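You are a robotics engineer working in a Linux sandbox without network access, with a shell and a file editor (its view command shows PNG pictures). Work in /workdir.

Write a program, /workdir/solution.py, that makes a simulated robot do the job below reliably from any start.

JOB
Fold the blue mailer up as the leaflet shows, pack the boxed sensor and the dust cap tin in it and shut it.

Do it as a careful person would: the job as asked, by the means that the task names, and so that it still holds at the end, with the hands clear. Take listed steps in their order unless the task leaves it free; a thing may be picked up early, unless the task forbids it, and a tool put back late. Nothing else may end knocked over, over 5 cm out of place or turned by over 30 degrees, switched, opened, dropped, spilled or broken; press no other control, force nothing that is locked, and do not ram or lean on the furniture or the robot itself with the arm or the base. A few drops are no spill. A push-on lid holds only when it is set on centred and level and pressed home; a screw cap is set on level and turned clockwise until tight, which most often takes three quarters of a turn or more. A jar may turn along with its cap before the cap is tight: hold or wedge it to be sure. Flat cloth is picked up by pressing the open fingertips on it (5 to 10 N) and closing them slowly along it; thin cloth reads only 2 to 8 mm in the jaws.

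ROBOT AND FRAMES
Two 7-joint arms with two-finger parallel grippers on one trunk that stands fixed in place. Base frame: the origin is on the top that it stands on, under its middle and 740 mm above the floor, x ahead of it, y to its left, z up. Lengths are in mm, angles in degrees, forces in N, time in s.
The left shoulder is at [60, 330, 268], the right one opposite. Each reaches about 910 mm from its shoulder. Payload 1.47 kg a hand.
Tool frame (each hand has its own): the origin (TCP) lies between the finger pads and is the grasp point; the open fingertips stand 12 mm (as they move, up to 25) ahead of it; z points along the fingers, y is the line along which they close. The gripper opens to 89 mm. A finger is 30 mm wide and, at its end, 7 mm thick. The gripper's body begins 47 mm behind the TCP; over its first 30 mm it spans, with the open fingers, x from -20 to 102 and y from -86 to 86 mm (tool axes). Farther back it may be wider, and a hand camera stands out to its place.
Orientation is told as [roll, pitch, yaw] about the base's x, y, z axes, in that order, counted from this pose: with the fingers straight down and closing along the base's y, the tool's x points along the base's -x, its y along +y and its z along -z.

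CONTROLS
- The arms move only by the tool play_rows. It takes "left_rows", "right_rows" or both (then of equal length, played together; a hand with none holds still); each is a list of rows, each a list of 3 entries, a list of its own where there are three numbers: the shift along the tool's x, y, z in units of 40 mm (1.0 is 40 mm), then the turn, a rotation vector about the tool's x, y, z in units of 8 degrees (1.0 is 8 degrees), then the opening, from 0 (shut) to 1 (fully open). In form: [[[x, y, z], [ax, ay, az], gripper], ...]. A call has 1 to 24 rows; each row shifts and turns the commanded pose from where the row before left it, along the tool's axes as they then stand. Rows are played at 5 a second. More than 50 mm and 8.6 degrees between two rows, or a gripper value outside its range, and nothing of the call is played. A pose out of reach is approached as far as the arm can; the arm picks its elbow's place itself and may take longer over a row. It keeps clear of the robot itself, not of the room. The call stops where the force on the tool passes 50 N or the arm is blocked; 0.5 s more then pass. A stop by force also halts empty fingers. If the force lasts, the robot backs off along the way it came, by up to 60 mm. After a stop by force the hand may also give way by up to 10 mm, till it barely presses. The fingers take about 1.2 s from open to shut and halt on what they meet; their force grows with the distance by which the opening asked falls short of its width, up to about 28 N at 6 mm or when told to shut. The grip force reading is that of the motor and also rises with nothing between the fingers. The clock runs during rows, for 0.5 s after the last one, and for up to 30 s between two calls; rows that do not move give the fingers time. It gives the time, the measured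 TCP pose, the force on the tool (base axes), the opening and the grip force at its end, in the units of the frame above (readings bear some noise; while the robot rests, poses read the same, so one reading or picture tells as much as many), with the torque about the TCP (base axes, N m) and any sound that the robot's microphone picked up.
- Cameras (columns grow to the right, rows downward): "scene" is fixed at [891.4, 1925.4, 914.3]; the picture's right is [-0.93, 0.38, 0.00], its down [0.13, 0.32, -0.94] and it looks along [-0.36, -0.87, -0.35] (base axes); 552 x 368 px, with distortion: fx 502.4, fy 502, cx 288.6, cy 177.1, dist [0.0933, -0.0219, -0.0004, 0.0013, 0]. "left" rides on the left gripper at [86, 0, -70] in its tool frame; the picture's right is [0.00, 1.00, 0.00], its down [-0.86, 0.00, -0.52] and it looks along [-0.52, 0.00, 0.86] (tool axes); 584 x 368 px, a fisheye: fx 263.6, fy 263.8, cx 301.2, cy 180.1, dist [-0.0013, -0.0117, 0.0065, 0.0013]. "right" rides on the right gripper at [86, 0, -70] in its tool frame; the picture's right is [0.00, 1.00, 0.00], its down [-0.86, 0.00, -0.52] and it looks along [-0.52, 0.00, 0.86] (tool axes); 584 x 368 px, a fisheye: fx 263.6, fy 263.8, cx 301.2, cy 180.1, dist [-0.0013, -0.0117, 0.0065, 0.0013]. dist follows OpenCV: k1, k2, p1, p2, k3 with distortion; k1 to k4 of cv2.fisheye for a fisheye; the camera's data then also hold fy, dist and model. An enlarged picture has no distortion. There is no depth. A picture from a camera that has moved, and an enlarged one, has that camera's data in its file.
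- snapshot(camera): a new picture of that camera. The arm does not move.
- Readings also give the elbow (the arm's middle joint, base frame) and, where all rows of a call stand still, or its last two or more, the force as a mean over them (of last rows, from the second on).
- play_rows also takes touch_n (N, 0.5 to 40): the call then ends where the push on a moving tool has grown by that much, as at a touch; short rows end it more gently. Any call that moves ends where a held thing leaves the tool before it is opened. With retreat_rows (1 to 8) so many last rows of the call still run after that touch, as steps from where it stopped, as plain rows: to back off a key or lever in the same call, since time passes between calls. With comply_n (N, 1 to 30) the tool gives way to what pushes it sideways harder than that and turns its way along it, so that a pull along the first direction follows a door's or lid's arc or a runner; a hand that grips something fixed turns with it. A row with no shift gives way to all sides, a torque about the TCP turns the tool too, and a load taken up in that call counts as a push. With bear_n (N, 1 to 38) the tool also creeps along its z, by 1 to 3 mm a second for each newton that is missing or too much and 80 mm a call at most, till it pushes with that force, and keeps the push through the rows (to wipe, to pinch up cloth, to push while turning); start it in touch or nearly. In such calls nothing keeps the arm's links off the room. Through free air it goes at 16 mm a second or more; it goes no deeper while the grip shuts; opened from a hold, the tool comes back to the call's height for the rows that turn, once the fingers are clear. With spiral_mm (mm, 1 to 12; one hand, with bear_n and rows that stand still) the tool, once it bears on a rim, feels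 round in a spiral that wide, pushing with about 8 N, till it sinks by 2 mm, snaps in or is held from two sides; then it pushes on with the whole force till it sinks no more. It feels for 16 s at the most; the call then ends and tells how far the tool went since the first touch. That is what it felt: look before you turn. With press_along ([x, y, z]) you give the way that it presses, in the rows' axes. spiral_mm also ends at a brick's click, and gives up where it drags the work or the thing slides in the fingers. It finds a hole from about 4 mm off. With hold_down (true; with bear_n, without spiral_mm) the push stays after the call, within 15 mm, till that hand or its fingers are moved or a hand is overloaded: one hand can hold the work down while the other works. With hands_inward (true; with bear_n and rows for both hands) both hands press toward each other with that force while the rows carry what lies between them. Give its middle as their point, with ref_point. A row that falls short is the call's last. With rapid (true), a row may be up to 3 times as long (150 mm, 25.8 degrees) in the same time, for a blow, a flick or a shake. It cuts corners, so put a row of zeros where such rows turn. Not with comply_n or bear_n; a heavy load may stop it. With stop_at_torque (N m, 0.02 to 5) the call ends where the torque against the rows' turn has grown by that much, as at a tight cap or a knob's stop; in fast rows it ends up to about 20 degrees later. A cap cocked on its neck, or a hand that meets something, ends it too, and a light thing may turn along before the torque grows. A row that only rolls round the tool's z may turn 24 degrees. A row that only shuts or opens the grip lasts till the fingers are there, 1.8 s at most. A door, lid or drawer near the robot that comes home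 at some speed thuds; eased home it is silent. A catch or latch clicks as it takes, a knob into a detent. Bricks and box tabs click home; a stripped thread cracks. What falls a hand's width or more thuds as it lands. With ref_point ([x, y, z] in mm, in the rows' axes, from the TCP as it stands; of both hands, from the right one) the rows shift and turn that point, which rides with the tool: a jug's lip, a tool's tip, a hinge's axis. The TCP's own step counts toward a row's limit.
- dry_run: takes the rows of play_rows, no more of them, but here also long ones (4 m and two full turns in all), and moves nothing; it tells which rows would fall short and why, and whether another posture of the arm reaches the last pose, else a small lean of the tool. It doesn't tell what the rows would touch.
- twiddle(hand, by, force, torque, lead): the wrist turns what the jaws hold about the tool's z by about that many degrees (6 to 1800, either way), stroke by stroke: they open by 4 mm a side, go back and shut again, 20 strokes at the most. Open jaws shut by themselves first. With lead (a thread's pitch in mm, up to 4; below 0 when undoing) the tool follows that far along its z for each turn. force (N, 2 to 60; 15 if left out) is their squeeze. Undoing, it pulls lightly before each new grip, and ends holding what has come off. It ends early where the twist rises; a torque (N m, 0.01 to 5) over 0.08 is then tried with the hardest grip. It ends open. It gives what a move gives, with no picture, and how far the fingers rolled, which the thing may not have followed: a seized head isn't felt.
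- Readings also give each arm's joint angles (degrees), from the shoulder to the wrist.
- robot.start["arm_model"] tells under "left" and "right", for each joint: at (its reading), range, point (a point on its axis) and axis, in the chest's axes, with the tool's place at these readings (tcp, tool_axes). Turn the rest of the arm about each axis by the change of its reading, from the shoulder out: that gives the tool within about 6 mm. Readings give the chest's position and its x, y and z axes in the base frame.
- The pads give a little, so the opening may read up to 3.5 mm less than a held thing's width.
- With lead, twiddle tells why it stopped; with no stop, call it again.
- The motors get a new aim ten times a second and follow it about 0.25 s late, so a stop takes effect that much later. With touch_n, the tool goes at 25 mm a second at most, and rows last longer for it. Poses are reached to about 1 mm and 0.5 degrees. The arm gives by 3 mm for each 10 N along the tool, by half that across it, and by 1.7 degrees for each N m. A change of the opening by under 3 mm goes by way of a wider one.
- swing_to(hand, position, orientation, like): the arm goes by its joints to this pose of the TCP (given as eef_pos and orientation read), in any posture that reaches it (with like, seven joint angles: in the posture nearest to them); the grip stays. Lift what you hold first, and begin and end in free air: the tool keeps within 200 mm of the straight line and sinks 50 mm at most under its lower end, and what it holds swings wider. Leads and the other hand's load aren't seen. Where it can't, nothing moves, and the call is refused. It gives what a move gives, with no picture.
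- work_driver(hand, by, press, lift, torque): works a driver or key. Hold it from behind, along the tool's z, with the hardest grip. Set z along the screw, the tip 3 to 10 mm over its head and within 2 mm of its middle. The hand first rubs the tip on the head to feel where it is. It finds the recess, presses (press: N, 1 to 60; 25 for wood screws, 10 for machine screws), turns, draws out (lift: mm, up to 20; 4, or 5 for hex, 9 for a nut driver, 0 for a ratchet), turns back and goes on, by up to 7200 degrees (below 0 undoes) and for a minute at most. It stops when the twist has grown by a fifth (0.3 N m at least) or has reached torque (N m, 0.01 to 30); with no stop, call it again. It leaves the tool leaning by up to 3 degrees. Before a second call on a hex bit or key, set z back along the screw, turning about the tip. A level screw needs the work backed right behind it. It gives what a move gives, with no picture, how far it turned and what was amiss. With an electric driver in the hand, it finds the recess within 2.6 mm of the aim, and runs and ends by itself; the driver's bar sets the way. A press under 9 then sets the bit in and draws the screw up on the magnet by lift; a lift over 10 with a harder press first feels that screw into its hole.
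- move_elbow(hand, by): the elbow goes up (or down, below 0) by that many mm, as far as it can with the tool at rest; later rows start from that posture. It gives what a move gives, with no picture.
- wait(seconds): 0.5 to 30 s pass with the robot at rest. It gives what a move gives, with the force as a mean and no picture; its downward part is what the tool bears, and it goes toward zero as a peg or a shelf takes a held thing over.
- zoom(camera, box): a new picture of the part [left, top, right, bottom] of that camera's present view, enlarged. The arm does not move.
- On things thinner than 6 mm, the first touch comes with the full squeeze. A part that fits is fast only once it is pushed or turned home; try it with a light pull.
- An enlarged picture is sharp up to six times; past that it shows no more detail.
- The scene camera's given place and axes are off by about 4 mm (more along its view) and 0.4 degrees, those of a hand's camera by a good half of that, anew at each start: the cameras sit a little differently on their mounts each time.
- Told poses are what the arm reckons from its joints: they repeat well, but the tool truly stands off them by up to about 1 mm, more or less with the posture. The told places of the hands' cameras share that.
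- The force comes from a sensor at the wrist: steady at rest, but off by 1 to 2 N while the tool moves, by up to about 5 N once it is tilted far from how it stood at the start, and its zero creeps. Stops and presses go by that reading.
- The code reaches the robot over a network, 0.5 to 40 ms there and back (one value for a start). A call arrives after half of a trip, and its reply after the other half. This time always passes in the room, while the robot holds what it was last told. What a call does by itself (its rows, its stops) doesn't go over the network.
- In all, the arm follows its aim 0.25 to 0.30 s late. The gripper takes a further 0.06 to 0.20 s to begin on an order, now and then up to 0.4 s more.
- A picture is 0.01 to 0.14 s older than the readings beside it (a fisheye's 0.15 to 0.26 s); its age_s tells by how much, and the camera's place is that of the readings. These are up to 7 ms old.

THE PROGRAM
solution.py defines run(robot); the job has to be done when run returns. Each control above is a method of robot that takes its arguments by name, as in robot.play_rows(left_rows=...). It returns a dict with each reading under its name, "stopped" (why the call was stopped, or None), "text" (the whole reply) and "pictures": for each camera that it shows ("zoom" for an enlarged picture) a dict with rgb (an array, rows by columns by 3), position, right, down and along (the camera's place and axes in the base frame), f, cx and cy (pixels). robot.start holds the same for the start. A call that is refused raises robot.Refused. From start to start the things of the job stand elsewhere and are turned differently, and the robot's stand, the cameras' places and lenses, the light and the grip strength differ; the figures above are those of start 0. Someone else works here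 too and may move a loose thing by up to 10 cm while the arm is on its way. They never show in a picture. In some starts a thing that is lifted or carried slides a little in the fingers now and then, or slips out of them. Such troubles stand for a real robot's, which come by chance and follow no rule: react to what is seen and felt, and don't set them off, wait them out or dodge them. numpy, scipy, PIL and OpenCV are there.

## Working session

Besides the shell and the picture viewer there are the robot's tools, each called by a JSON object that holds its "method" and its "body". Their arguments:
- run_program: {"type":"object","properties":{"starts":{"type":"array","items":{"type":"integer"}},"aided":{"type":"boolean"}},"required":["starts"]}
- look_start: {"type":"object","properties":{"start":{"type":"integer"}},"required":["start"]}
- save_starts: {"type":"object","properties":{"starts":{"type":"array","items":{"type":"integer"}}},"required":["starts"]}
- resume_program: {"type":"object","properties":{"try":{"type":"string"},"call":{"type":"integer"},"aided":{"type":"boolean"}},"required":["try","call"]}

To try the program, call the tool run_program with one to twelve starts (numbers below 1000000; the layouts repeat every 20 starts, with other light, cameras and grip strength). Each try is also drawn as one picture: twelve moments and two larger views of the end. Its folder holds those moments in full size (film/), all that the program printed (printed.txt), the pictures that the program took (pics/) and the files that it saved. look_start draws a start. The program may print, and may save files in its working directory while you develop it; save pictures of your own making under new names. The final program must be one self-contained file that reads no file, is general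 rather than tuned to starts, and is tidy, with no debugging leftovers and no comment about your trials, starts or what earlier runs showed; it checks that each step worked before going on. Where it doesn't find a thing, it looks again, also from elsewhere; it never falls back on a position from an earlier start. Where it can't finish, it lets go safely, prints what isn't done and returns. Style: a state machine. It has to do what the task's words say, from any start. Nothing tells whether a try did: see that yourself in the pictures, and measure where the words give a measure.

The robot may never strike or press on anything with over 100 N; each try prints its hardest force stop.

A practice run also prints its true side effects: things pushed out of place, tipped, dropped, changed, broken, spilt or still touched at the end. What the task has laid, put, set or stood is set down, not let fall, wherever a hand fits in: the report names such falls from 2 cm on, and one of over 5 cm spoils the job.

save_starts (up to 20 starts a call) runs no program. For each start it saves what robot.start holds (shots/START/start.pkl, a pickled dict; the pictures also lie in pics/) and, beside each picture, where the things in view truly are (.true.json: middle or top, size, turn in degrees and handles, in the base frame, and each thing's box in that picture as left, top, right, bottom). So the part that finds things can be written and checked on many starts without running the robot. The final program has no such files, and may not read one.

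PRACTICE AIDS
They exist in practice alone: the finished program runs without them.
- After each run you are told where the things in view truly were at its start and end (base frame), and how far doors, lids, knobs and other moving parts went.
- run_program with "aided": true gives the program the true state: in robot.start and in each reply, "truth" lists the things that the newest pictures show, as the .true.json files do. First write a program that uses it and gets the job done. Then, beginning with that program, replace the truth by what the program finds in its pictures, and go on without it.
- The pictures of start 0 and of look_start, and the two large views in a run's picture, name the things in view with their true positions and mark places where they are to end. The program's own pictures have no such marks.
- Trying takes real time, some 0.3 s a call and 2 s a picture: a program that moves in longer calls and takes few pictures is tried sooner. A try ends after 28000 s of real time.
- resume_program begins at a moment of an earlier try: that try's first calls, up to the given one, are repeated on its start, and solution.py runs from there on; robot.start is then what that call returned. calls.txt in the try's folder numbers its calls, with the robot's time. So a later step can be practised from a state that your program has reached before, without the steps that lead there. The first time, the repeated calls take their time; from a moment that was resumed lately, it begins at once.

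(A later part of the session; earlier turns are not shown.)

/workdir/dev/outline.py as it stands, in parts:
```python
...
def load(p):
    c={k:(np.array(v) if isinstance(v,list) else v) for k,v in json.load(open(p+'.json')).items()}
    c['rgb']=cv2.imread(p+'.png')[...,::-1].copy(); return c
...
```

{"method": "run_program", "body": {"starts": [1,4,5,7,10,13,14,15,17,19], "aided": true}}

```text
start 1: the program ran to its end; ended at 23 s after 17 calls; force stops 0; side effects: none; picture: runs/032_start1/film.png
truly, at the start (base frame, mm): blue mailer middle [243.0, 254.0, 2.0], turned -29.0 degrees; boxed sensor middle [202.0, 22.0, 10.0], turned -65.0 degrees; blue mailer inside top [245.0, 257.0, 3.0], turned -29.0 degrees; dust cap tin middle [389.0, -189.0, 9.0], turned -56.0 degrees; blue mailer right lid wing middle [411.0, 351.0, 2.0], turned to 0.0 degrees (shut 90.0, open 0.0); blue mailer lid middle [324.0, 399.0, 2.0], turned to -0.0 degrees (shut 90.0, open 0.0); blue mailer right back ear middle [378.0, 273.0, 2.0], turned to 0.0 degrees (shut 90.0, open 0.0); blue mailer tuck flap middle [363.0, 468.0, 2.0], turned to -0.0 degrees (shut 90.0, open 0.0); blue mailer right inner wall middle [406.0, 163.0, 2.0], turned to 0.0 degrees (shut 90.0, open 0.0); blue mailer right front ear middle [298.0, 129.0, 2.0], turned to -0.0 degrees (shut 90.0, open 0.0); blue mailer right wall top middle [377.0, 179.0, 2.0], turned to 0.0 degrees (shut 90.0, open 0.0); blue mailer back wall middle [284.0, 327.0, 2.0], turned to -0.0 degrees (shut 90.0, open 0.0); blue mailer right outer wall middle [347.0, 196.0, 2.0], turned to -0.0 degrees (shut 90.0, open 0.0); blue mailer left lid wing middle [238.0, 448.0, 2.0], turned to 0.0 degrees (shut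 90.0, open 0.0); blue mailer left back ear middle [189.0, 379.0, 2.0], turned to 0.0 degrees (shut 90.0, open 0.0); blue mailer front wall middle [202.0, 181.0, 2.0], turned to 0.0 degrees (shut 90.0, open 0.0)
truly, at the end (base frame, mm): blue mailer middle [243.0, 254.0, 2.0], turned -29.0 degrees; boxed sensor middle [202.0, 22.0, 10.0], turned -65.0 degrees; blue mailer inside top [245.0, 257.0, 3.0], turned -29.0 degrees; dust cap tin middle [389.0, -189.0, 9.0], turned -56.0 degrees; blue mailer back wall middle [284.0, 327.0, 2.0], turned to -0.0 degrees (shut 90.0, open 0.0); blue mailer lid middle [324.0, 399.0, 2.0], turned to -0.0 degrees (shut 90.0, open 0.0); blue mailer right back ear middle [378.0, 273.0, 2.0], turned to 0.0 degrees (shut 90.0, open 0.0); blue mailer right lid wing middle [411.0, 351.0, 2.0], turned to 0.0 degrees (shut 90.0, open 0.0); blue mailer right outer wall middle [347.0, 196.0, 2.0], turned to -0.0 degrees (shut 90.0, open 0.0); blue mailer tuck flap middle [363.0, 468.0, 2.0], turned to -0.0 degrees (shut 90.0, open 0.0); blue mailer left back ear middle [189.0, 379.0, 2.0], turned to 0.0 degrees (shut 90.0, open 0.0); blue mailer left lid wing middle [238.0, 448.0, 2.0], turned to 0.0 degrees (shut 90.0, open 0.0); blue mailer right wall top middle [377.0, 179.0, 2.0], turned to 0.0 degrees (shut 90.0, open 0.0); blue mailer right inner wall middle [406.0, 163.0, 2.0], turned to 0.0 degrees (shut 90.0, open 0.0); blue mailer left outer wall middle [139.0, 312.0, 2.0], turned to -0.0 degrees (shut 90.0, open 0.0); blue mailer front wall middle [202.0, 181.0, 2.0], turned to 0.0 degrees (shut 90.0, open 0.0)
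truly, parts that move: blue mailer right lid wing turns from 90 (shut) to 0 (open) degrees: 0 at the start, 0 to 0 on the way, 0 at the end; blue mailer lid turns from 90 (shut) to 0 (open) degrees: -0 at the start, -0 to -0 on the way, -0 at the end; blue mailer right back ear turns from 90 (shut) to 0 (open) degrees: 0 at the start, 0 to 0 on the way, 0 at the end; blue mailer tuck flap turns from 90 (shut) to 0 (open) degrees: -0 at the start, -0 to -0 on the way, -0 at the end; blue mailer right inner wall turns from 90 (shut) to 0 (open) degrees: 0 at the start, 0 to 0 on the way, 0 at the end; blue mailer right front ear turns from 90 (shut) to 0 (open) degrees: -0 at the start, -0 to -0 on the way, -0 at the end; blue mailer right wall top turns from 90 (shut) to 0 (open) degrees: 0 at the start, 0 to 0 on the way, 0 at the end; blue mailer back wall turns from 90 (shut) to 0 (open) degrees: -0 at the start, -0 to -0 on the way, -0 at the end

start 4: the program ran to its end; ended at 30 s after 29 calls; force stops 0; side effects: none; picture: runs/032_start4/film.png
truly, at the start (base frame, mm): blue mailer middle [285.0, 76.0, 2.0], turned 58.0 degrees; boxed sensor middle [101.0, -189.0, 10.0], turned 11.0 degrees; blue mailer inside top [281.0, 78.0, 3.0], turned 58.0 degrees; dust cap tin middle [199.0, -334.0, 9.0], turned -92.0 degrees; blue mailer front wall middle [356.0, 32.0, 2.0], turned to 0.0 degrees (shut 90.0, open 0.0); blue mailer right front ear middle [412.0, 125.0, 2.0], turned to -0.0 degrees (shut 90.0, open 0.0); blue mailer right outer wall middle [347.0, 177.0, 2.0], turned to -0.0 degrees (shut 90.0, open 0.0); blue mailer right wall top middle [365.0, 206.0, 2.0], turned to 0.0 degrees (shut 90.0, open 0.0); blue mailer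 left front ear middle [298.0, -60.0, 2.0], turned to -0.0 degrees (shut 90.0, open 0.0); blue mailer right inner wall middle [382.0, 234.0, 2.0], turned to 0.0 degrees (shut 90.0, open 0.0); blue mailer back wall middle [213.0, 120.0, 2.0], turned to -0.0 degrees (shut 90.0, open 0.0); blue mailer right back ear middle [271.0, 211.0, 2.0], turned to 0.0 degrees (shut 90.0, open 0.0); blue mailer left outer wall middle [222.0, -26.0, 2.0], turned to -0.0 degrees (shut 90.0, open 0.0); blue mailer left wall top middle [204.0, -54.0, 2.0], turned to 0.0 degrees (shut 90.0, open 0.0); blue mailer left inner wall middle [187.0, -83.0, 2.0], turned to 0.0 degrees (shut 90.0, open 0.0); blue mailer left back ear middle [157.0, 27.0, 2.0], turned to 0.0 degrees (shut 90.0, open 0.0)
truly, at the end (base frame, mm): blue mailer middle [285.0, 76.0, 2.0], turned 58.0 degrees; boxed sensor middle [101.0, -189.0, 10.0], turned 11.0 degrees; blue mailer inside top [281.0, 78.0, 3.0], turned 58.0 degrees; dust cap tin middle [199.0, -334.0, 9.0], turned -92.0 degrees; blue mailer right inner wall middle [382.0, 234.0, 2.0], turned to 0.0 degrees (shut 90.0, open 0.0); blue mailer right wall top middle [365.0, 206.0, 2.0], turned to 0.0 degrees (shut 90.0, open 0.0); blue mailer right back ear middle [271.0, 211.0, 2.0], turned to 0.0 degrees (shut 90.0, open 0.0); blue mailer right outer wall middle [347.0, 177.0, 2.0], turned to -0.0 degrees (shut 90.0, open 0.0); blue mailer right lid wing middle [195.0, 248.0, 2.0], turned to 0.0 degrees (shut 90.0, open 0.0); blue mailer right front ear middle [412.0, 125.0, 2.0], turned to -0.0 degrees (shut 90.0, open 0.0); blue mailer back wall middle [213.0, 120.0, 2.0], turned to -0.0 degrees (shut 90.0, open 0.0); blue mailer lid middle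 [143.0, 163.0, 2.0], turned to -0.0 degrees (shut 90.0, open 0.0)
truly, parts that move: blue mailer front wall turns from 90 (shut) to 0 (open) degrees: 0 at the start, 0 to 0 on the way, 0 at the end; blue mailer right front ear turns from 90 (shut) to 0 (open) degrees: -0 at the start, -0 to -0 on the way, -0 at the end; blue mailer right outer wall turns from 90 (shut) to 0 (open) degrees: -0 at the start, -0 to -0 on the way, -0 at the end; blue mailer right wall top turns from 90 (shut) to 0 (open) degrees: 0 at the start, 0 to 0 on the way, 0 at the end; blue mailer left front ear turns from 90 (shut) to 0 (open) degrees: -0 at the start, -0 to -0 on the way, -0 at the end; blue mailer right inner wall turns from 90 (shut) to 0 (open) degrees: 0 at the start, 0 to 0 on the way, 0 at the end; blue mailer back wall turns from 90 (shut) to 0 (open) degrees: -0 at the start, -0 to -0 on the way, -0 at the end; blue mailer right back ear turns from 90 (shut) to 0 (open) degrees: 0 at the start, 0 to 0 on the way, 0 at the end

start 5: the program ran to its end; ended at 29 s after 25 calls; force stops 0; side effects: none; picture: runs/032_start5/film.png
truly, at the start (base frame, mm): blue mailer middle [261.0, 89.0, 2.0], turned 79.0 degrees; boxed sensor middle [69.0, -140.0, 10.0], turned -63.0 degrees; blue mailer inside top [258.0, 90.0, 3.0], turned 79.0 degrees; dust cap tin middle [336.0, -177.0, 9.0], turned 170.0 degrees; blue mailer right front ear middle [364.0, 179.0, 2.0], turned to -0.0 degrees (shut 90.0, open 0.0); blue mailer front wall middle [343.0, 72.0, 2.0], turned to 0.0 degrees (shut 90.0, open 0.0); blue mailer right outer wall middle [285.0, 206.0, 2.0], turned to -0.0 degrees (shut 90.0, open 0.0); blue mailer right wall top middle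 [292.0, 239.0, 2.0], turned to 0.0 degrees (shut 90.0, open 0.0); blue mailer left front ear middle [321.0, -34.0, 2.0], turned to -0.0 degrees (shut 90.0, open 0.0); blue mailer right inner wall middle [298.0, 271.0, 2.0], turned to 0.0 degrees (shut 90.0, open 0.0); blue mailer left inner wall middle [225.0, -94.0, 2.0], turned to 0.0 degrees (shut 90.0, open 0.0); blue mailer right back ear middle [202.0, 212.0, 2.0], turned to 0.0 degrees (shut 90.0, open 0.0); blue mailer back wall middle [179.0, 106.0, 2.0], turned to -0.0 degrees (shut 90.0, open 0.0); blue mailer left wall top middle [231.0, -61.0, 2.0], turned to 0.0 degrees (shut 90.0, open 0.0); blue mailer left outer wall middle [238.0, -28.0, 2.0], turned to -0.0 degrees (shut 90.0, open 0.0); blue mailer left back ear middle [159.0, -1.0, 2.0], turned to 0.0 degrees (shut 90.0, open 0.0)
truly, at the end (base frame, mm): blue mailer middle [261.0, 89.0, 2.0], turned 79.0 degrees; boxed sensor middle [69.0, -140.0, 10.0], turned -63.0 degrees; blue mailer inside top [258.0, 90.0, 3.0], turned 79.0 degrees; dust cap tin middle [336.0, -177.0, 9.0], turned 170.0 degrees; blue mailer right inner wall middle [298.0, 271.0, 2.0], turned to 0.0 degrees (shut 90.0, open 0.0); blue mailer right wall top middle [292.0, 239.0, 2.0], turned to 0.0 degrees (shut 90.0, open 0.0); blue mailer right outer wall middle [285.0, 206.0, 2.0], turned to -0.0 degrees (shut 90.0, open 0.0); blue mailer right front ear middle [364.0, 179.0, 2.0], turned to -0.0 degrees (shut 90.0, open 0.0); blue mailer right back ear middle [202.0, 212.0, 2.0], turned to 0.0 degrees (shut 90.0, open 0.0); blue mailer right lid wing middle [118.0, 219.0, 2.0], turned to 0.0 degrees (shut 90.0, open 0.0); blue mailer left inner wall middle [225.0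, -94.0, 2.0], turned to 0.0 degrees (shut 90.0, open 0.0); blue mailer front wall middle [343.0, 72.0, 2.0], turned to 0.0 degrees (shut 90.0, open 0.0)
truly, parts that move: blue mailer right front ear turns from 90 (shut) to 0 (open) degrees: -0 at the start, -0 to -0 on the way, -0 at the end; blue mailer front wall turns from 90 (shut) to 0 (open) degrees: 0 at the start, 0 to 0 on the way, 0 at the end; blue mailer right outer wall turns from 90 (shut) to 0 (open) degrees: -0 at the start, -0 to -0 on the way, -0 at the end; blue mailer right wall top turns from 90 (shut) to 0 (open) degrees: 0 at the start, 0 to 0 on the way, 0 at the end; blue mailer left front ear turns from 90 (shut) to 0 (open) degrees: -0 at the start, -0 to -0 on the way, -0 at the end; blue mailer right inner wall turns from 90 (shut) to 0 (open) degrees: 0 at the start, 0 to 0 on the way, 0 at the end; blue mailer left inner wall turns from 90 (shut) to 0 (open) degrees: 0 at the start, 0 to 0 on the way, 0 at the end; blue mailer right back ear turns from 90 (shut) to 0 (open) degrees: 0 at the start, 0 to 0 on the way, 0 at the end

start 7: the program ran to its end; ended at 22 s after 16 calls; force stops 0; side effects: none; picture: runs/032_start7/film.png
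truly, at the start (base frame, mm): blue mailer middle [326.0, 239.0, 2.0], turned 129.0 degrees; boxed sensor middle [319.0, -157.0, 10.0], turned 97.0 degrees; blue mailer inside top [322.0, 236.0, 3.0], turned 129.0 degrees; dust cap tin middle [347.0, 10.0, 9.0], turned -101.0 degrees; blue mailer right front ear middle [322.0, 375.0, 2.0], turned to -0.0 degrees (shut 90.0, open 0.0); blue mailer front wall middle [391.0, 291.0, 2.0], turned to 0.0 degrees (shut 90.0, open 0.0); blue mailer left inner wall middle [442.0, 94.0, 2.0], turned to 0.0 degrees (shut 90.0, open 0.0); blue mailer right outer wall middle [251.0, 332.0, 2.0], turned to -0.0 degrees (shut 90.0, open 0.0); blue mailer right wall top middle [230.0, 358.0, 2.0], turned to 0.0 degrees (shut 90.0, open 0.0); blue mailer left front ear middle [458.0, 206.0, 2.0], turned to -0.0 degrees (shut 90.0, open 0.0); blue mailer left wall top middle [421.0, 120.0, 2.0], turned to -0.0 degrees (shut 90.0, open 0.0); blue mailer right inner wall middle [209.0, 384.0, 2.0], turned to 0.0 degrees (shut 90.0, open 0.0); blue mailer left back ear middle [329.0, 103.0, 2.0], turned to 0.0 degrees (shut 90.0, open 0.0); blue mailer left outer wall middle [400.0, 146.0, 2.0], turned to -0.0 degrees (shut 90.0, open 0.0); blue mailer left lid wing middle [258.0, 57.0, 2.0], turned to 0.0 degrees (shut 90.0, open 0.0); blue mailer right back ear middle [193.0, 272.0, 2.0], turned to 0.0 degrees (shut 90.0, open 0.0)
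truly, at the end (base frame, mm): blue mailer middle [326.0, 239.0, 2.0], turned 129.0 degrees; boxed sensor middle [319.0, -157.0, 10.0], turned 97.0 degrees; blue mailer inside top [322.0, 236.0, 3.0], turned 129.0 degrees; dust cap tin middle [347.0, 10.0, 9.0], turned -101.0 degrees; blue mailer right front ear middle [322.0, 375.0, 2.0], turned to -0.0 degrees (shut 90.0, open 0.0); blue mailer front wall middle [391.0, 291.0, 2.0], turned to 0.0 degrees (shut 90.0, open 0.0); blue mailer right outer wall middle [251.0, 332.0, 2.0], turned to -0.0 degrees (shut 90.0, open 0.0); blue mailer right wall top middle [230.0, 358.0, 2.0], turned to 0.0 degrees (shut 90.0, open 0.0); blue mailer right inner wall middle [209.0, 384.0, 2.0], turned to 0.0 degrees (shut 90.0, open 0.0); blue mailer right back ear middle [193.0, 272.0, 2.0], turned to 0.0 degrees (shut 90.0, open 0.0); blue mailer back wall middle [260.0, 186.0, 2.0], turned to -0.0 degrees (shut 90.0, open 0.0); blue mailer left front ear middle [458.0, 206.0, 2.0], turned to -0.0 degrees (shut 90.0, open 0.0); blue mailer left outer wall middle [400.0, 146.0, 2.0], turned to -0.0 degrees (shut 90.0, open 0.0); blue mailer left back ear middle [329.0, 103.0, 2.0], turned to 0.0 degrees (shut 90.0, open 0.0); blue mailer right lid wing middle [133.0, 212.0, 2.0], turned to 0.0 degrees (shut 90.0, open 0.0); blue mailer left wall top middle [421.0, 120.0, 2.0], turned to -0.0 degrees (shut 90.0, open 0.0)
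truly, parts that move: blue mailer right front ear turns from 90 (shut) to 0 (open) degrees: -0 at the start, -0 to -0 on the way, -0 at the end; blue mailer front wall turns from 90 (shut) to 0 (open) degrees: 0 at the start, 0 to 0 on the way, 0 at the end; blue mailer left inner wall turns from 90 (shut) to 0 (open) degrees: 0 at the start, 0 to 0 on the way, 0 at the end; blue mailer right outer wall turns from 90 (shut) to 0 (open) degrees: -0 at the start, -0 to -0 on the way, -0 at the end; blue mailer right wall top turns from 90 (shut) to 0 (open) degrees: 0 at the start, 0 to 0 on the way, 0 at the end; blue mailer left front ear turns from 90 (shut) to 0 (open) degrees: -0 at the start, -0 to -0 on the way, -0 at the end; blue mailer left wall top turns from 90 (shut) to 0 (open) degrees: -0 at the start, -0 to -0 on the way, -0 at the end; blue mailer right inner wall turns from 90 (shut) to 0 (open) degrees: 0 at the start, 0 to 0 on the way, 0 at the end

start 10: the program ran to its end; ended at 24 s after 22 calls; force stops 0; side effects: none; picture: runs/032_start10/film.png
truly, at the start (base frame, mm): blue mailer middle [44.0, -161.0, 2.0], turned -167.0 degrees; boxed sensor middle [250.0, 42.0, 10.0], turned -131.0 degrees; blue mailer inside top [45.0, -165.0, 3.0], turned -167.0 degrees; dust cap tin middle [65.0, 183.0, 9.0], turned 28.0 degrees; leaflet middle [459.0, -83.0, 133.0], turned -101.0 degrees; blue mailer left lid wing middle [178.0, -302.0, 2.0], turned to 0.0 degrees (shut 90.0, open 0.0); blue mailer tuck flap middle [99.0, -400.0, 2.0], turned to -0.0 degrees (shut 90.0, open 0.0); blue mailer lid middle [81.0, -324.0, 2.0], turned to -0.0 degrees (shut 90.0, open 0.0); blue mailer left back ear middle [168.0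, -218.0, 2.0], turned to 0.0 degrees (shut 90.0, open 0.0); blue mailer left inner wall middle [226.0, -120.0, 2.0], turned to 0.0 degrees (shut 90.0, open 0.0); blue mailer back wall middle [63.0, -243.0, 2.0], turned to -0.0 degrees (shut 90.0, open 0.0); blue mailer left wall top middle [193.0, -127.0, 2.0], turned to 0.0 degrees (shut 90.0, open 0.0); blue mailer right lid wing middle [-16.0, -346.0, 2.0], turned to 0.0 degrees (shut 90.0, open 0.0); blue mailer left outer wall middle [160.0, -135.0, 2.0], turned to -0.0 degrees (shut 90.0, open 0.0); blue mailer left front ear middle [132.0, -57.0, 2.0], turned to -0.0 degrees (shut 90.0, open 0.0); blue mailer right back ear middle [-43.0, -266.0, 2.0], turned to 0.0 degrees (shut 90.0, open 0.0)
truly, at the end (base frame, mm): blue mailer middle [44.0, -161.0, 2.0], turned -167.0 degrees; boxed sensor middle [250.0, 42.0, 10.0], turned -131.0 degrees; blue mailer inside top [45.0, -165.0, 3.0], turned -167.0 degrees; dust cap tin middle [65.0, 183.0, 9.0], turned 28.0 degrees; blue mailer left lid wing middle [178.0, -302.0, 2.0], turned to 0.0 degrees (shut 90.0, open 0.0); leaflet middle [459.0, -83.0, 133.0], turned -101.0 degrees; blue mailer left back ear middle [168.0, -218.0, 2.0], turned to 0.0 degrees (shut 90.0, open 0.0); blue mailer left inner wall middle [226.0, -120.0, 2.0], turned to 0.0 degrees (shut 90.0, open 0.0); blue mailer tuck flap middle [99.0, -400.0, 2.0], turned to -0.0 degrees (shut 90.0, open 0.0); blue mailer left wall top middle [193.0, -127.0, 2.0], turned to 0.0 degrees (shut 90.0, open 0.0); blue mailer lid middle [81.0, -324.0, 2.0], turned to -0.0 degrees (shut 90.0, open 0.0); ball of twine middle [560.0, 510.0, 35.0], turned -90.0 degrees; blue mailer left outer wall middle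 [160.0, -135.0, 2.0], turned to -0.0 degrees (shut 90.0, open 0.0)
truly, parts that move: blue mailer left lid wing turns from 90 (shut) to 0 (open) degrees: 0 at the start, 0 to 0 on the way, 0 at the end; blue mailer tuck flap turns from 90 (shut) to 0 (open) degrees: -0 at the start, -0 to -0 on the way, -0 at the end; blue mailer lid turns from 90 (shut) to 0 (open) degrees: -0 at the start, -0 to -0 on the way, -0 at the end; blue mailer left back ear turns from 90 (shut) to 0 (open) degrees: 0 at the start, 0 to 0 on the way, 0 at the end; blue mailer left inner wall turns from 90 (shut) to 0 (open) degrees: 0 at the start, 0 to 0 on the way, 0 at the end; blue mailer back wall turns from 90 (shut) to 0 (open) degrees: -0 at the start, -0 to -0 on the way, -0 at the end; blue mailer left wall top turns from 90 (shut) to 0 (open) degrees: 0 at the start, 0 to 0 on the way, 0 at the end; blue mailer right lid wing turns from 90 (shut) to 0 (open) degrees: 0 at the start, 0 to 0 on the way, 0 at the end

start 13: the program ran to its end; ended at 31 s after 27 calls; force stops 0; side effects: none; picture: runs/032_start13/film.png
truly, at the start (base frame, mm): blue mailer middle [205.0, 85.0, 2.0], turned 107.0 degrees; boxed sensor middle [188.0, -208.0, 10.0], turned 163.0 degrees; blue mailer inside top [202.0, 84.0, 3.0], turned 107.0 degrees; dust cap tin middle [101.0, -92.0, 11.0], turned -47.0 degrees; blue mailer front wall middle [285.0, 110.0, 2.0], turned to -0.0 degrees (shut 90.0, open 0.0); blue mailer right front ear middle [252.0, 213.0, 2.0], turned to -0.0 degrees (shut 90.0, open 0.0); blue mailer left inner wall middle [261.0, -93.0, 2.0], turned to 0.0 degrees (shut 90.0, open 0.0); blue mailer left front ear middle [317.0, 6.0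, 2.0], turned to -0.0 degrees (shut 90.0, open 0.0); blue mailer left wall top middle [251.0, -61.0, 2.0], turned to 0.0 degrees (shut 90.0, open 0.0); blue mailer left outer wall middle [241.0, -29.0, 2.0], turned to 0.0 degrees (shut 90.0, open 0.0); blue mailer right outer wall middle [170.0, 198.0, 2.0], turned to -0.0 degrees (shut 90.0, open 0.0); blue mailer right wall top middle [160.0, 231.0, 2.0], turned to 0.0 degrees (shut 90.0, open 0.0); blue mailer left back ear middle [159.0, -43.0, 2.0], turned to 0.0 degrees (shut 90.0, open 0.0); blue mailer right inner wall middle [150.0, 263.0, 2.0], turned to 0.0 degrees (shut 90.0, open 0.0); blue mailer back wall middle [125.0, 60.0, 2.0], turned to -0.0 degrees (shut 90.0, open 0.0); blue mailer right back ear middle [94.0, 164.0, 2.0], turned to 0.0 degrees (shut 90.0, open 0.0)
truly, at the end (base frame, mm): blue mailer middle [205.0, 85.0, 2.0], turned 107.0 degrees; boxed sensor middle [188.0, -208.0, 10.0], turned 163.0 degrees; blue mailer inside top [202.0, 84.0, 3.0], turned 107.0 degrees; dust cap tin middle [101.0, -92.0, 11.0], turned -47.0 degrees; blue mailer right front ear middle [252.0, 213.0, 2.0], turned to -0.0 degrees (shut 90.0, open 0.0); blue mailer right inner wall middle [150.0, 263.0, 2.0], turned to 0.0 degrees (shut 90.0, open 0.0); blue mailer right wall top middle [160.0, 231.0, 2.0], turned to 0.0 degrees (shut 90.0, open 0.0); blue mailer right outer wall middle [170.0, 198.0, 2.0], turned to -0.0 degrees (shut 90.0, open 0.0); blue mailer front wall middle [285.0, 110.0, 2.0], turned to -0.0 degrees (shut 90.0, open 0.0); blue mailer left inner wall middle [261.0, -93.0, 2.0], turned to 0.0 degrees (shut 90.0, open 0.0)
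truly, parts that move: blue mailer front wall turns from 90 (shut) to 0 (open) degrees: -0 at the start, -0 to -0 on the way, -0 at the end; blue mailer right front ear turns from 90 (shut) to 0 (open) degrees: -0 at the start, -0 to -0 on the way, -0 at the end; blue mailer left inner wall turns from 90 (shut) to 0 (open) degrees: 0 at the start, 0 to 0 on the way, 0 at the end; blue mailer left front ear turns from 90 (shut) to 0 (open) degrees: -0 at the start, -0 to -0 on the way, -0 at the end; blue mailer left wall top turns from 90 (shut) to 0 (open) degrees: 0 at the start, 0 to 0 on the way, 0 at the end; blue mailer left outer wall turns from 90 (shut) to 0 (open) degrees: 0 at the start, 0 to 0 on the way, 0 at the end; blue mailer right outer wall turns from 90 (shut) to 0 (open) degrees: -0 at the start, -0 to -0 on the way, -0 at the end; blue mailer right wall top turns from 90 (shut) to 0 (open) degrees: 0 at the start, 0 to 0 on the way, 0 at the end

start 14: the program ran to its end; ended at 30 s after 26 calls; force stops 0; side effects: none; picture: runs/032_start14/film.png
truly, at the start (base frame, mm): blue mailer middle [147.0, 163.0, 2.0], turned 59.0 degrees; boxed sensor middle [189.0, -192.0, 10.0], turned 147.0 degrees; blue mailer inside top [144.0, 165.0, 3.0], turned 59.0 degrees; dust cap tin middle [99.0, 9.0, 12.0], turned 115.0 degrees; blue mailer front wall middle [219.0, 121.0, 2.0], turned to 0.0 degrees (shut 90.0, open 0.0); blue mailer right front ear middle [274.0, 214.0, 2.0], turned to -0.0 degrees (shut 90.0, open 0.0); blue mailer right inner wall middle [243.0, 323.0, 2.0], turned to 0.0 degrees (shut 90.0, open 0.0); blue mailer left front ear middle [163.0, 28.0, 2.0], turned to -0.0 degrees (shut 90.0,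 open 0.0); blue mailer right wall top middle [226.0, 295.0, 2.0], turned to 0.0 degrees (shut 90.0, open 0.0); blue mailer right outer wall middle [208.0, 266.0, 2.0], turned to -0.0 degrees (shut 90.0, open 0.0); blue mailer right back ear middle [132.0, 299.0, 2.0], turned to 0.0 degrees (shut 90.0, open 0.0); blue mailer left outer wall middle [86.0, 61.0, 2.0], turned to -0.0 degrees (shut 90.0, open 0.0); blue mailer left wall top middle [69.0, 32.0, 2.0], turned to 0.0 degrees (shut 90.0, open 0.0); blue mailer left inner wall middle [52.0, 4.0, 2.0], turned to 0.0 degrees (shut 90.0, open 0.0)
truly, at the end (base frame, mm): blue mailer middle [147.0, 163.0, 2.0], turned 59.0 degrees; boxed sensor middle [189.0, -192.0, 10.0], turned 147.0 degrees; blue mailer inside top [144.0, 165.0, 3.0], turned 59.0 degrees; dust cap tin middle [99.0, 9.0, 12.0], turned 115.0 degrees; blue mailer right inner wall middle [243.0, 323.0, 2.0], turned to 0.0 degrees (shut 90.0, open 0.0); blue mailer right wall top middle [226.0, 295.0, 2.0], turned to 0.0 degrees (shut 90.0, open 0.0); blue mailer right front ear middle [274.0, 214.0, 2.0], turned to -0.0 degrees (shut 90.0, open 0.0); blue mailer right outer wall middle [208.0, 266.0, 2.0], turned to -0.0 degrees (shut 90.0, open 0.0); blue mailer right back ear middle [132.0, 299.0, 2.0], turned to 0.0 degrees (shut 90.0, open 0.0); blue mailer front wall middle [219.0, 121.0, 2.0], turned to 0.0 degrees (shut 90.0, open 0.0)
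truly, parts that move: blue mailer front wall turns from 90 (shut) to 0 (open) degrees: 0 at the start, 0 to 0 on the way, 0 at the end; blue mailer right front ear turns from 90 (shut) to 0 (open) degrees: -0 at the start, -0 to -0 on the way, -0 at the end; blue mailer right inner wall turns from 90 (shut) to 0 (open) degrees: 0 at the start, 0 to 0 on the way, 0 at the end; blue mailer left front ear turns from 90 (shut) to 0 (open) degrees: -0 at the start, -0 to -0 on the way, -0 at the end; blue mailer right wall top turns from 90 (shut) to 0 (open) degrees: 0 at the start, 0 to 0 on the way, 0 at the end; blue mailer right outer wall turns from 90 (shut) to 0 (open) degrees: -0 at the start, -0 to -0 on the way, -0 at the end; blue mailer right back ear turns from 90 (shut) to 0 (open) degrees: 0 at the start, 0 to 0 on the way, 0 at the end; blue mailer left outer wall turns from 90 (shut) to 0 (open) degrees: -0 at the start, -0 to -0 on the way, -0 at the end

start 15: the program ran to its end; ended at 28 s after 27 calls; force stops 0; side effects: none; picture: runs/032_start15/film.png
truly, at the start (base frame, mm): blue mailer middle [201.0, 207.0, 2.0], turned 108.0 degrees; boxed sensor middle [303.0, -236.0, 10.0], turned -118.0 degrees; blue mailer inside top [197.0, 206.0, 3.0], turned 108.0 degrees; dust cap tin middle [36.0, -161.0, 9.0], turned 71.0 degrees; blue mailer left inner wall middle [258.0, 30.0, 2.0], turned to 0.0 degrees (shut 90.0, open 0.0); blue mailer left wall top middle [248.0, 62.0, 2.0], turned to 0.0 degrees (shut 90.0, open 0.0); blue mailer left front ear middle [313.0, 130.0, 2.0], turned to -0.0 degrees (shut 90.0, open 0.0); blue mailer left outer wall middle [238.0, 94.0, 2.0], turned to -0.0 degrees (shut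 90.0, open 0.0); blue mailer right front ear middle [246.0, 336.0, 2.0], turned to -0.0 degrees (shut 90.0, open 0.0); blue mailer front wall middle [281.0, 233.0, 2.0], turned to 0.0 degrees (shut 90.0, open 0.0); blue mailer left back ear middle [156.0, 79.0, 2.0], turned to 0.0 degrees (shut 90.0, open 0.0); blue mailer right outer wall middle [164.0, 320.0, 2.0], turned to -0.0 degrees (shut 90.0, open 0.0); blue mailer right wall top middle [154.0, 353.0, 2.0], turned to 0.0 degrees (shut 90.0, open 0.0); blue mailer right inner wall middle [143.0, 384.0, 2.0], turned to 0.0 degrees (shut 90.0, open 0.0)
truly, at the end (base frame, mm): blue mailer middle [201.0, 207.0, 2.0], turned 108.0 degrees; boxed sensor middle [303.0, -236.0, 10.0], turned -118.0 degrees; blue mailer inside top [197.0, 206.0, 3.0], turned 108.0 degrees; dust cap tin middle [36.0, -161.0, 9.0], turned 71.0 degrees; blue mailer right front ear middle [246.0, 336.0, 2.0], turned to -0.0 degrees (shut 90.0, open 0.0); blue mailer front wall middle [281.0, 233.0, 2.0], turned to 0.0 degrees (shut 90.0, open 0.0); blue mailer right outer wall middle [164.0, 320.0, 2.0], turned to -0.0 degrees (shut 90.0, open 0.0); blue mailer right wall top middle [154.0, 353.0, 2.0], turned to 0.0 degrees (shut 90.0, open 0.0); blue mailer right inner wall middle [143.0, 384.0, 2.0], turned to 0.0 degrees (shut 90.0, open 0.0); blue mailer left front ear middle [313.0, 130.0, 2.0], turned to -0.0 degrees (shut 90.0, open 0.0); blue mailer right back ear middle [89.0, 285.0, 2.0], turned to 0.0 degrees (shut 90.0, open 0.0); blue mailer left outer wall middle [238.0, 94.0, 2.0], turned to -0.0 degrees (shut 90.0, open 0.0); blue mailer back wall middle [121.0, 181.0, 2.0], turned to -0.0 degrees (shut 90.0, open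 0.0)
truly, parts that move: blue mailer left inner wall turns from 90 (shut) to 0 (open) degrees: 0 at the start, 0 to 0 on the way, 0 at the end; blue mailer left wall top turns from 90 (shut) to 0 (open) degrees: 0 at the start, 0 to 0 on the way, 0 at the end; blue mailer left front ear turns from 90 (shut) to 0 (open) degrees: -0 at the start, -0 to -0 on the way, -0 at the end; blue mailer left outer wall turns from 90 (shut) to 0 (open) degrees: -0 at the start, -0 to -0 on the way, -0 at the end; blue mailer right front ear turns from 90 (shut) to 0 (open) degrees: -0 at the start, -0 to -0 on the way, -0 at the end; blue mailer front wall turns from 90 (shut) to 0 (open) degrees: 0 at the start, 0 to 0 on the way, 0 at the end; blue mailer left back ear turns from 90 (shut) to 0 (open) degrees: 0 at the start, 0 to 0 on the way, 0 at the end; blue mailer right outer wall turns from 90 (shut) to 0 (open) degrees: -0 at the start, -0 to -0 on the way, -0 at the end

start 17: the program ran to its end; ended at 31 s after 26 calls; force stops 0; side effects: none; picture: runs/032_start17/film.png
truly, at the start (base frame, mm): blue mailer middle [172.0, 144.0, 2.0], turned 102.0 degrees; boxed sensor middle [80.0, -102.0, 10.0], turned -107.0 degrees; blue mailer inside top [168.0, 143.0, 3.0], turned 102.0 degrees; dust cap tin middle [258.0, -228.0, 9.0], turned 40.0 degrees; blue mailer front wall middle [254.0, 161.0, 2.0], turned to 0.0 degrees (shut 90.0, open 0.0); blue mailer left front ear middle [275.0, 54.0, 2.0], turned to -0.0 degrees (shut 90.0, open 0.0); blue mailer right front ear middle [231.0, 267.0, 2.0], turned to -0.0 degrees (shut 90.0, open 0.0); blue mailer left inner wall middle [210.0, -38.0, 2.0], turned to 0.0 degrees (shut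 90.0, open 0.0); blue mailer left wall top middle [203.0, -6.0, 2.0], turned to 0.0 degrees (shut 90.0, open 0.0); blue mailer left outer wall middle [197.0, 27.0, 2.0], turned to -0.0 degrees (shut 90.0, open 0.0); blue mailer right outer wall middle [148.0, 260.0, 2.0], turned to -0.0 degrees (shut 90.0, open 0.0); blue mailer right wall top middle [141.0, 294.0, 2.0], turned to 0.0 degrees (shut 90.0, open 0.0); blue mailer right inner wall middle [134.0, 326.0, 2.0], turned to 0.0 degrees (shut 90.0, open 0.0); blue mailer left back ear middle [114.0, 21.0, 2.0], turned to 0.0 degrees (shut 90.0, open 0.0); blue mailer back wall middle [90.0, 127.0, 2.0], turned to -0.0 degrees (shut 90.0, open 0.0); blue mailer right back ear middle [69.0, 233.0, 2.0], turned to 0.0 degrees (shut 90.0, open 0.0)
truly, at the end (base frame, mm): blue mailer middle [172.0, 144.0, 2.0], turned 102.0 degrees; boxed sensor middle [80.0, -102.0, 10.0], turned -107.0 degrees; blue mailer inside top [168.0, 143.0, 3.0], turned 102.0 degrees; dust cap tin middle [258.0, -228.0, 9.0], turned 40.0 degrees; blue mailer right front ear middle [231.0, 267.0, 2.0], turned to -0.0 degrees (shut 90.0, open 0.0); blue mailer front wall middle [254.0, 161.0, 2.0], turned to 0.0 degrees (shut 90.0, open 0.0); blue mailer right wall top middle [141.0, 294.0, 2.0], turned to 0.0 degrees (shut 90.0, open 0.0); blue mailer right outer wall middle [148.0, 260.0, 2.0], turned to -0.0 degrees (shut 90.0, open 0.0); blue mailer right inner wall middle [134.0, 326.0, 2.0], turned to 0.0 degrees (shut 90.0, open 0.0)
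truly, parts that move: blue mailer front wall turns from 90 (shut) to 0 (open) degrees: 0 at the start, 0 to 0 on the way, 0 at the end; blue mailer left front ear turns from 90 (shut) to 0 (open) degrees: -0 at the start, -0 to -0 on the way, -0 at the end; blue mailer right front ear turns from 90 (shut) to 0 (open) degrees: -0 at the start, -0 to -0 on the way, -0 at the end; blue mailer left inner wall turns from 90 (shut) to 0 (open) degrees: 0 at the start, 0 to 0 on the way, 0 at the end; blue mailer left wall top turns from 90 (shut) to 0 (open) degrees: 0 at the start, 0 to 0 on the way, 0 at the end; blue mailer left outer wall turns from 90 (shut) to 0 (open) degrees: -0 at the start, -0 to -0 on the way, -0 at the end; blue mailer right outer wall turns from 90 (shut) to 0 (open) degrees: -0 at the start, -0 to -0 on the way, -0 at the end; blue mailer right wall top turns from 90 (shut) to 0 (open) degrees: 0 at the start, 0 to 0 on the way, 0 at the end

start 19: the program ran to its end; ended at 36 s after 29 calls; force stops 0; side effects: none; picture: runs/032_start19/film.png
truly, at the start (base frame, mm): blue mailer middle [97.0, -155.0, 2.0], turned -104.0 degrees; boxed sensor middle [315.0, 148.0, 10.0], turned 85.0 degrees; blue mailer inside top [101.0, -156.0, 3.0], turned -104.0 degrees; dust cap tin middle [279.0, -5.0, 9.0], turned -85.0 degrees; leaflet middle [567.0, -88.0, 133.0], turned -78.0 degrees; blue mailer left lid wing middle [283.0, -100.0, 2.0], turned to 0.0 degrees (shut 90.0, open 0.0); blue mailer tuck flap middle [334.0, -216.0, 2.0], turned to -0.0 degrees (shut 90.0, open 0.0); blue mailer left back ear middle [204.0, -70.0, 2.0], turned to 0.0 degrees (shut 90.0, open 0.0); blue mailer right lid wing middle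 [234.0, -292.0, 2.0], turned to 0.0 degrees (shut 90.0, open 0.0); blue mailer left inner wall middle [143.0, 25.0, 2.0], turned to 0.0 degrees (shut 90.0, open 0.0); blue mailer left wall top middle [135.0, -7.0, 2.0], turned to 0.0 degrees (shut 90.0, open 0.0); blue mailer lid middle [258.0, -196.0, 2.0], turned to -0.0 degrees (shut 90.0, open 0.0); blue mailer left outer wall middle [126.0, -40.0, 2.0], turned to -0.0 degrees (shut 90.0, open 0.0); blue mailer right back ear middle [150.0, -280.0, 2.0], turned to 0.0 degrees (shut 90.0, open 0.0); blue mailer back wall middle [178.0, -176.0, 2.0], turned to -0.0 degrees (shut 90.0, open 0.0)
truly, at the end (base frame, mm): blue mailer middle [97.0, -155.0, 2.0], turned -104.0 degrees; boxed sensor middle [315.0, 148.0, 10.0], turned 85.0 degrees; blue mailer inside top [101.0, -156.0, 3.0], turned -104.0 degrees; dust cap tin middle [279.0, -5.0, 9.0], turned -85.0 degrees; blue mailer right lid wing middle [234.0, -292.0, 2.0], turned to 0.0 degrees (shut 90.0, open 0.0); blue mailer tuck flap middle [334.0, -216.0, 2.0], turned to -0.0 degrees (shut 90.0, open 0.0); blue mailer lid middle [258.0, -196.0, 2.0], turned to -0.0 degrees (shut 90.0, open 0.0); blue mailer right back ear middle [150.0, -280.0, 2.0], turned to 0.0 degrees (shut 90.0, open 0.0); blue mailer back wall middle [178.0, -176.0, 2.0], turned to -0.0 degrees (shut 90.0, open 0.0); blue mailer left lid wing middle [283.0, -100.0, 2.0], turned to 0.0 degrees (shut 90.0, open 0.0); leaflet middle [567.0, -88.0, 133.0], turned -78.0 degrees; ball of twine middle [610.0, 460.0, 35.0], turned -90.0 degrees
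truly, parts that move: blue mailer left lid wing turns from 90 (shut) to 0 (open) degrees: 0 at the start, 0 to 0 on the way, 0 at the end; blue mailer tuck flap turns from 90 (shut) to 0 (open) degrees: -0 at the start, -0 to -0 on the way, -0 at the end; blue mailer left back ear turns from 90 (shut) to 0 (open) degrees: 0 at the start, 0 to 0 on the way, 0 at the end; blue mailer right lid wing turns from 90 (shut) to 0 (open) degrees: 0 at the start, 0 to 0 on the way, 0 at the end; blue mailer left inner wall turns from 90 (shut) to 0 (open) degrees: 0 at the start, 0 to 0 on the way, 0 at the end; blue mailer left wall top turns from 90 (shut) to 0 (open) degrees: 0 at the start, 0 to 0 on the way, 0 at the end; blue mailer lid turns from 90 (shut) to 0 (open) degrees: -0 at the start, -0 to -0 on the way, -0 at the end; blue mailer left outer wall turns from 90 (shut) to 0 (open) degrees: -0 at the start, -0 to -0 on the way, -0 at the end
```

```bash
cd /workdir; for d in $(ls -d runs/* | tail -10); do echo $d; cat $d/log.txt | cut -c1-80 | tail -11; done | head -70
```

```text
runs/032_start1
survey right 4.7 7 [[ 18. -38.  -2. 128.  -1.  90.  16.]] ['stopped', 'text', 't
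survey left 9.7 14 [[ 15. -38.  -0. 128.   0.  90.  14.]] ['stopped', 'text', 't
right []
left [-150, -120, -90, -60, -30, 0, 30, 60, 90, 120, 150]
az-60 left 15.7 23 [[ 13. -60.  -3. 158.   2.  78. -49.]] ['stopped', 'text', 't
az60 left 20.0 30 [[ 17. -59.  -0. 157.  -7.  80.  78.]] ['stopped', 'text', 'ta
end 23.0 32.85671019554138 1798049181.9387047
runs/032_start10
survey right 4.9 8 [[ 18. -38.  -2. 128.  -1.  90.  16.]] ['stopped', 'text', 't
survey left 10.3 17 [[ 14. -38.   0. 128.   0.  90.  14.]] ['stopped', 'text', '
right []
left [-120, 30, 60, 120, 150]
fail it found no way there; nothing moved
fail it found no way there; nothing moved
end 23.8 41.05325150489807 1798049111.9607286
runs/032_start13
survey right 5.6 9 [[ 18. -38.  -2. 128.  -1.  90.  16.]] ['stopped', 'text', 't
survey left 10.4 15 [[ 14. -38.   0. 128.   0.  90.  14.]] ['stopped', 'text', '
right [-150, -120, -90, -60, -30, 60, 90, 120, 150]
fail it found no way there; nothing moved
fail it found no way there; nothing moved
left [-150, -120, -90, -60, -30, 0, 30, 60, 90, 120, 150]
az-60 left 22.6 34 [[ 65. -44.   2. 152.   1.  65.   6.]] ['stopped', 'text', 't
az60 left 26.8 39 [[ 64. -37.   5. 146.  -2.  76. 128.]] ['stopped', 'text', 'ta
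end 30.9 44.15213489532471 1798049184.9092243
runs/032_start14
survey right 5.4 11 [[ 18. -38.  -2. 128.  -1.  90.  16.]] ['stopped', 'text', '
survey left 10.5 20 [[ 14. -38.   0. 128.   0.  90.  14.]] ['stopped', 'text', '
right [-60]
fail it found no way there; nothing moved
fail it found no way there; nothing moved
left [-150, -120, -90, -60, -30, 0, 30, 60, 90, 120, 150]
az-60 left 22.3 43 [[ 68. -78.   2. 164.   1.  87.   8.]] ['stopped', 'text', 't
az60 left 26.5 51 [[ 67. -68.   5. 159.  -1.  94. 129.]] ['stopped', 'text', 'ta
end 29.7 54.37954545021057 1798049153.4977427
runs/032_start15
survey right 4.8 8 [[ 18. -38.  -2. 128.  -1.  90.  16.]] ['stopped', 'text', 't
survey left 10.6 18 [[ 15. -38.  -0. 128.  -0.  90.  15.]] ['stopped', 'text', '
right [-60, -30, 60, 90]
fail it found no way there; nothing moved
fail it found no way there; nothing moved
left [-150, -120, -90, -60, -30, 0, 30, 60, 90, 120, 150]
az-60 left 20.2 37 [[ 49. -73.   2. 163.   3.  84. -11.]] ['stopped', 'text', 't
az60 left 24.4 46 [[ 54. -65.   3. 158.  -4.  90. 115.]] ['stopped', 'text', 'ta
end 28.1 51.70625901222229 1798049116.7082808
runs/032_start17
survey right 4.9 9 [[ 17. -38.  -2. 128.  -1.  90.  16.]] ['stopped', 'text', 't
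survey left 10.1 18 [[ 14. -38.   0. 128.   0.  90.  14.]] ['stopped', 'text', '
right [-90, -60, 150]
fail it found no way there; nothing moved
fail it found no way there; nothing moved
left [-150, -120, -90, -60, -30, 0, 30, 60, 90, 120, 150]
az-60 left 22.9 43 [[ 68. -62.   2. 159.   0.  76.   8.]] ['stopped', 'text', 't
az60 left 27.2 52 [[ 66. -54.   5. 154.  -2.  84. 129.]] ['stopped', 'text', 'ta
end 30.5 56.23443913459778 1798049114.3470004
runs/032_start19
survey right 5.3 12 [[ 18. -38.  -2. 128.  -1.  90.  16.]] ['stopped', 'text', '
survey left 11.2 22 [[ 15. -38.   0. 128.  -0.  90.  14.]] ['stopped', 'text', '
right [-150, -120, -90, -60, -30, 0, 30, 60, 90, 120, 150]
fail it found no way there; nothing moved
az60 right 18.7 35 [[-10. -96.  32. 156.  42. 112. -54.]] ['stopped', 'text', 't
left [-150, -120, -90, -60, -30, 0, 30, 60, 120, 150]
fail it found no way there; nothing moved
az60 left 31.6 52 [[ 76.   8.   6. 103.  -5.  74. 144.]] ['stopped', 'text', 'ta
end 36.0 56.95064663887024 1798049144.533538
runs/032_start4
survey right 4.8 9 [[ 18. -38.  -2. 128.  -1.  90.  16.]] ['stopped', 'text', 't
survey left 10.4 19 [[ 14. -38.   0. 128.   0.  90.  14.]] ['stopped', 'text', '
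right [-150, -120, -90, -60, -30, 0, 30, 60, 90, 120, 150]
```

```bash
cd /workdir && cat > /tmp/a.py <<'E'
import pickle,cv2,numpy as np
ims=[]
for n in (1,4,10,13,15,17):
    out,T=pickle.load(open(f'runs/032_start{n}/views.pkl','rb'))
    ims.append(np.hstack([o[2]['rgb'] for o in (out[0],out[1],out[-1])]))
cv2.imwrite('pics/a.png',np.vstack(ims)[...,::-1])
ims=[pickle.load(open(f'shots/{n}/start.pkl','rb'))['pictures']['scene']['rgb'] for n in (0,5,16,15,10,12)]
cv2.imwrite('pics/b.png',np.vstack([np.hstack(ims[:3]),np.hstack(ims[3:])])[...,::-1])
E
python3 /tmp/a.py
```

```text
(no output)
```

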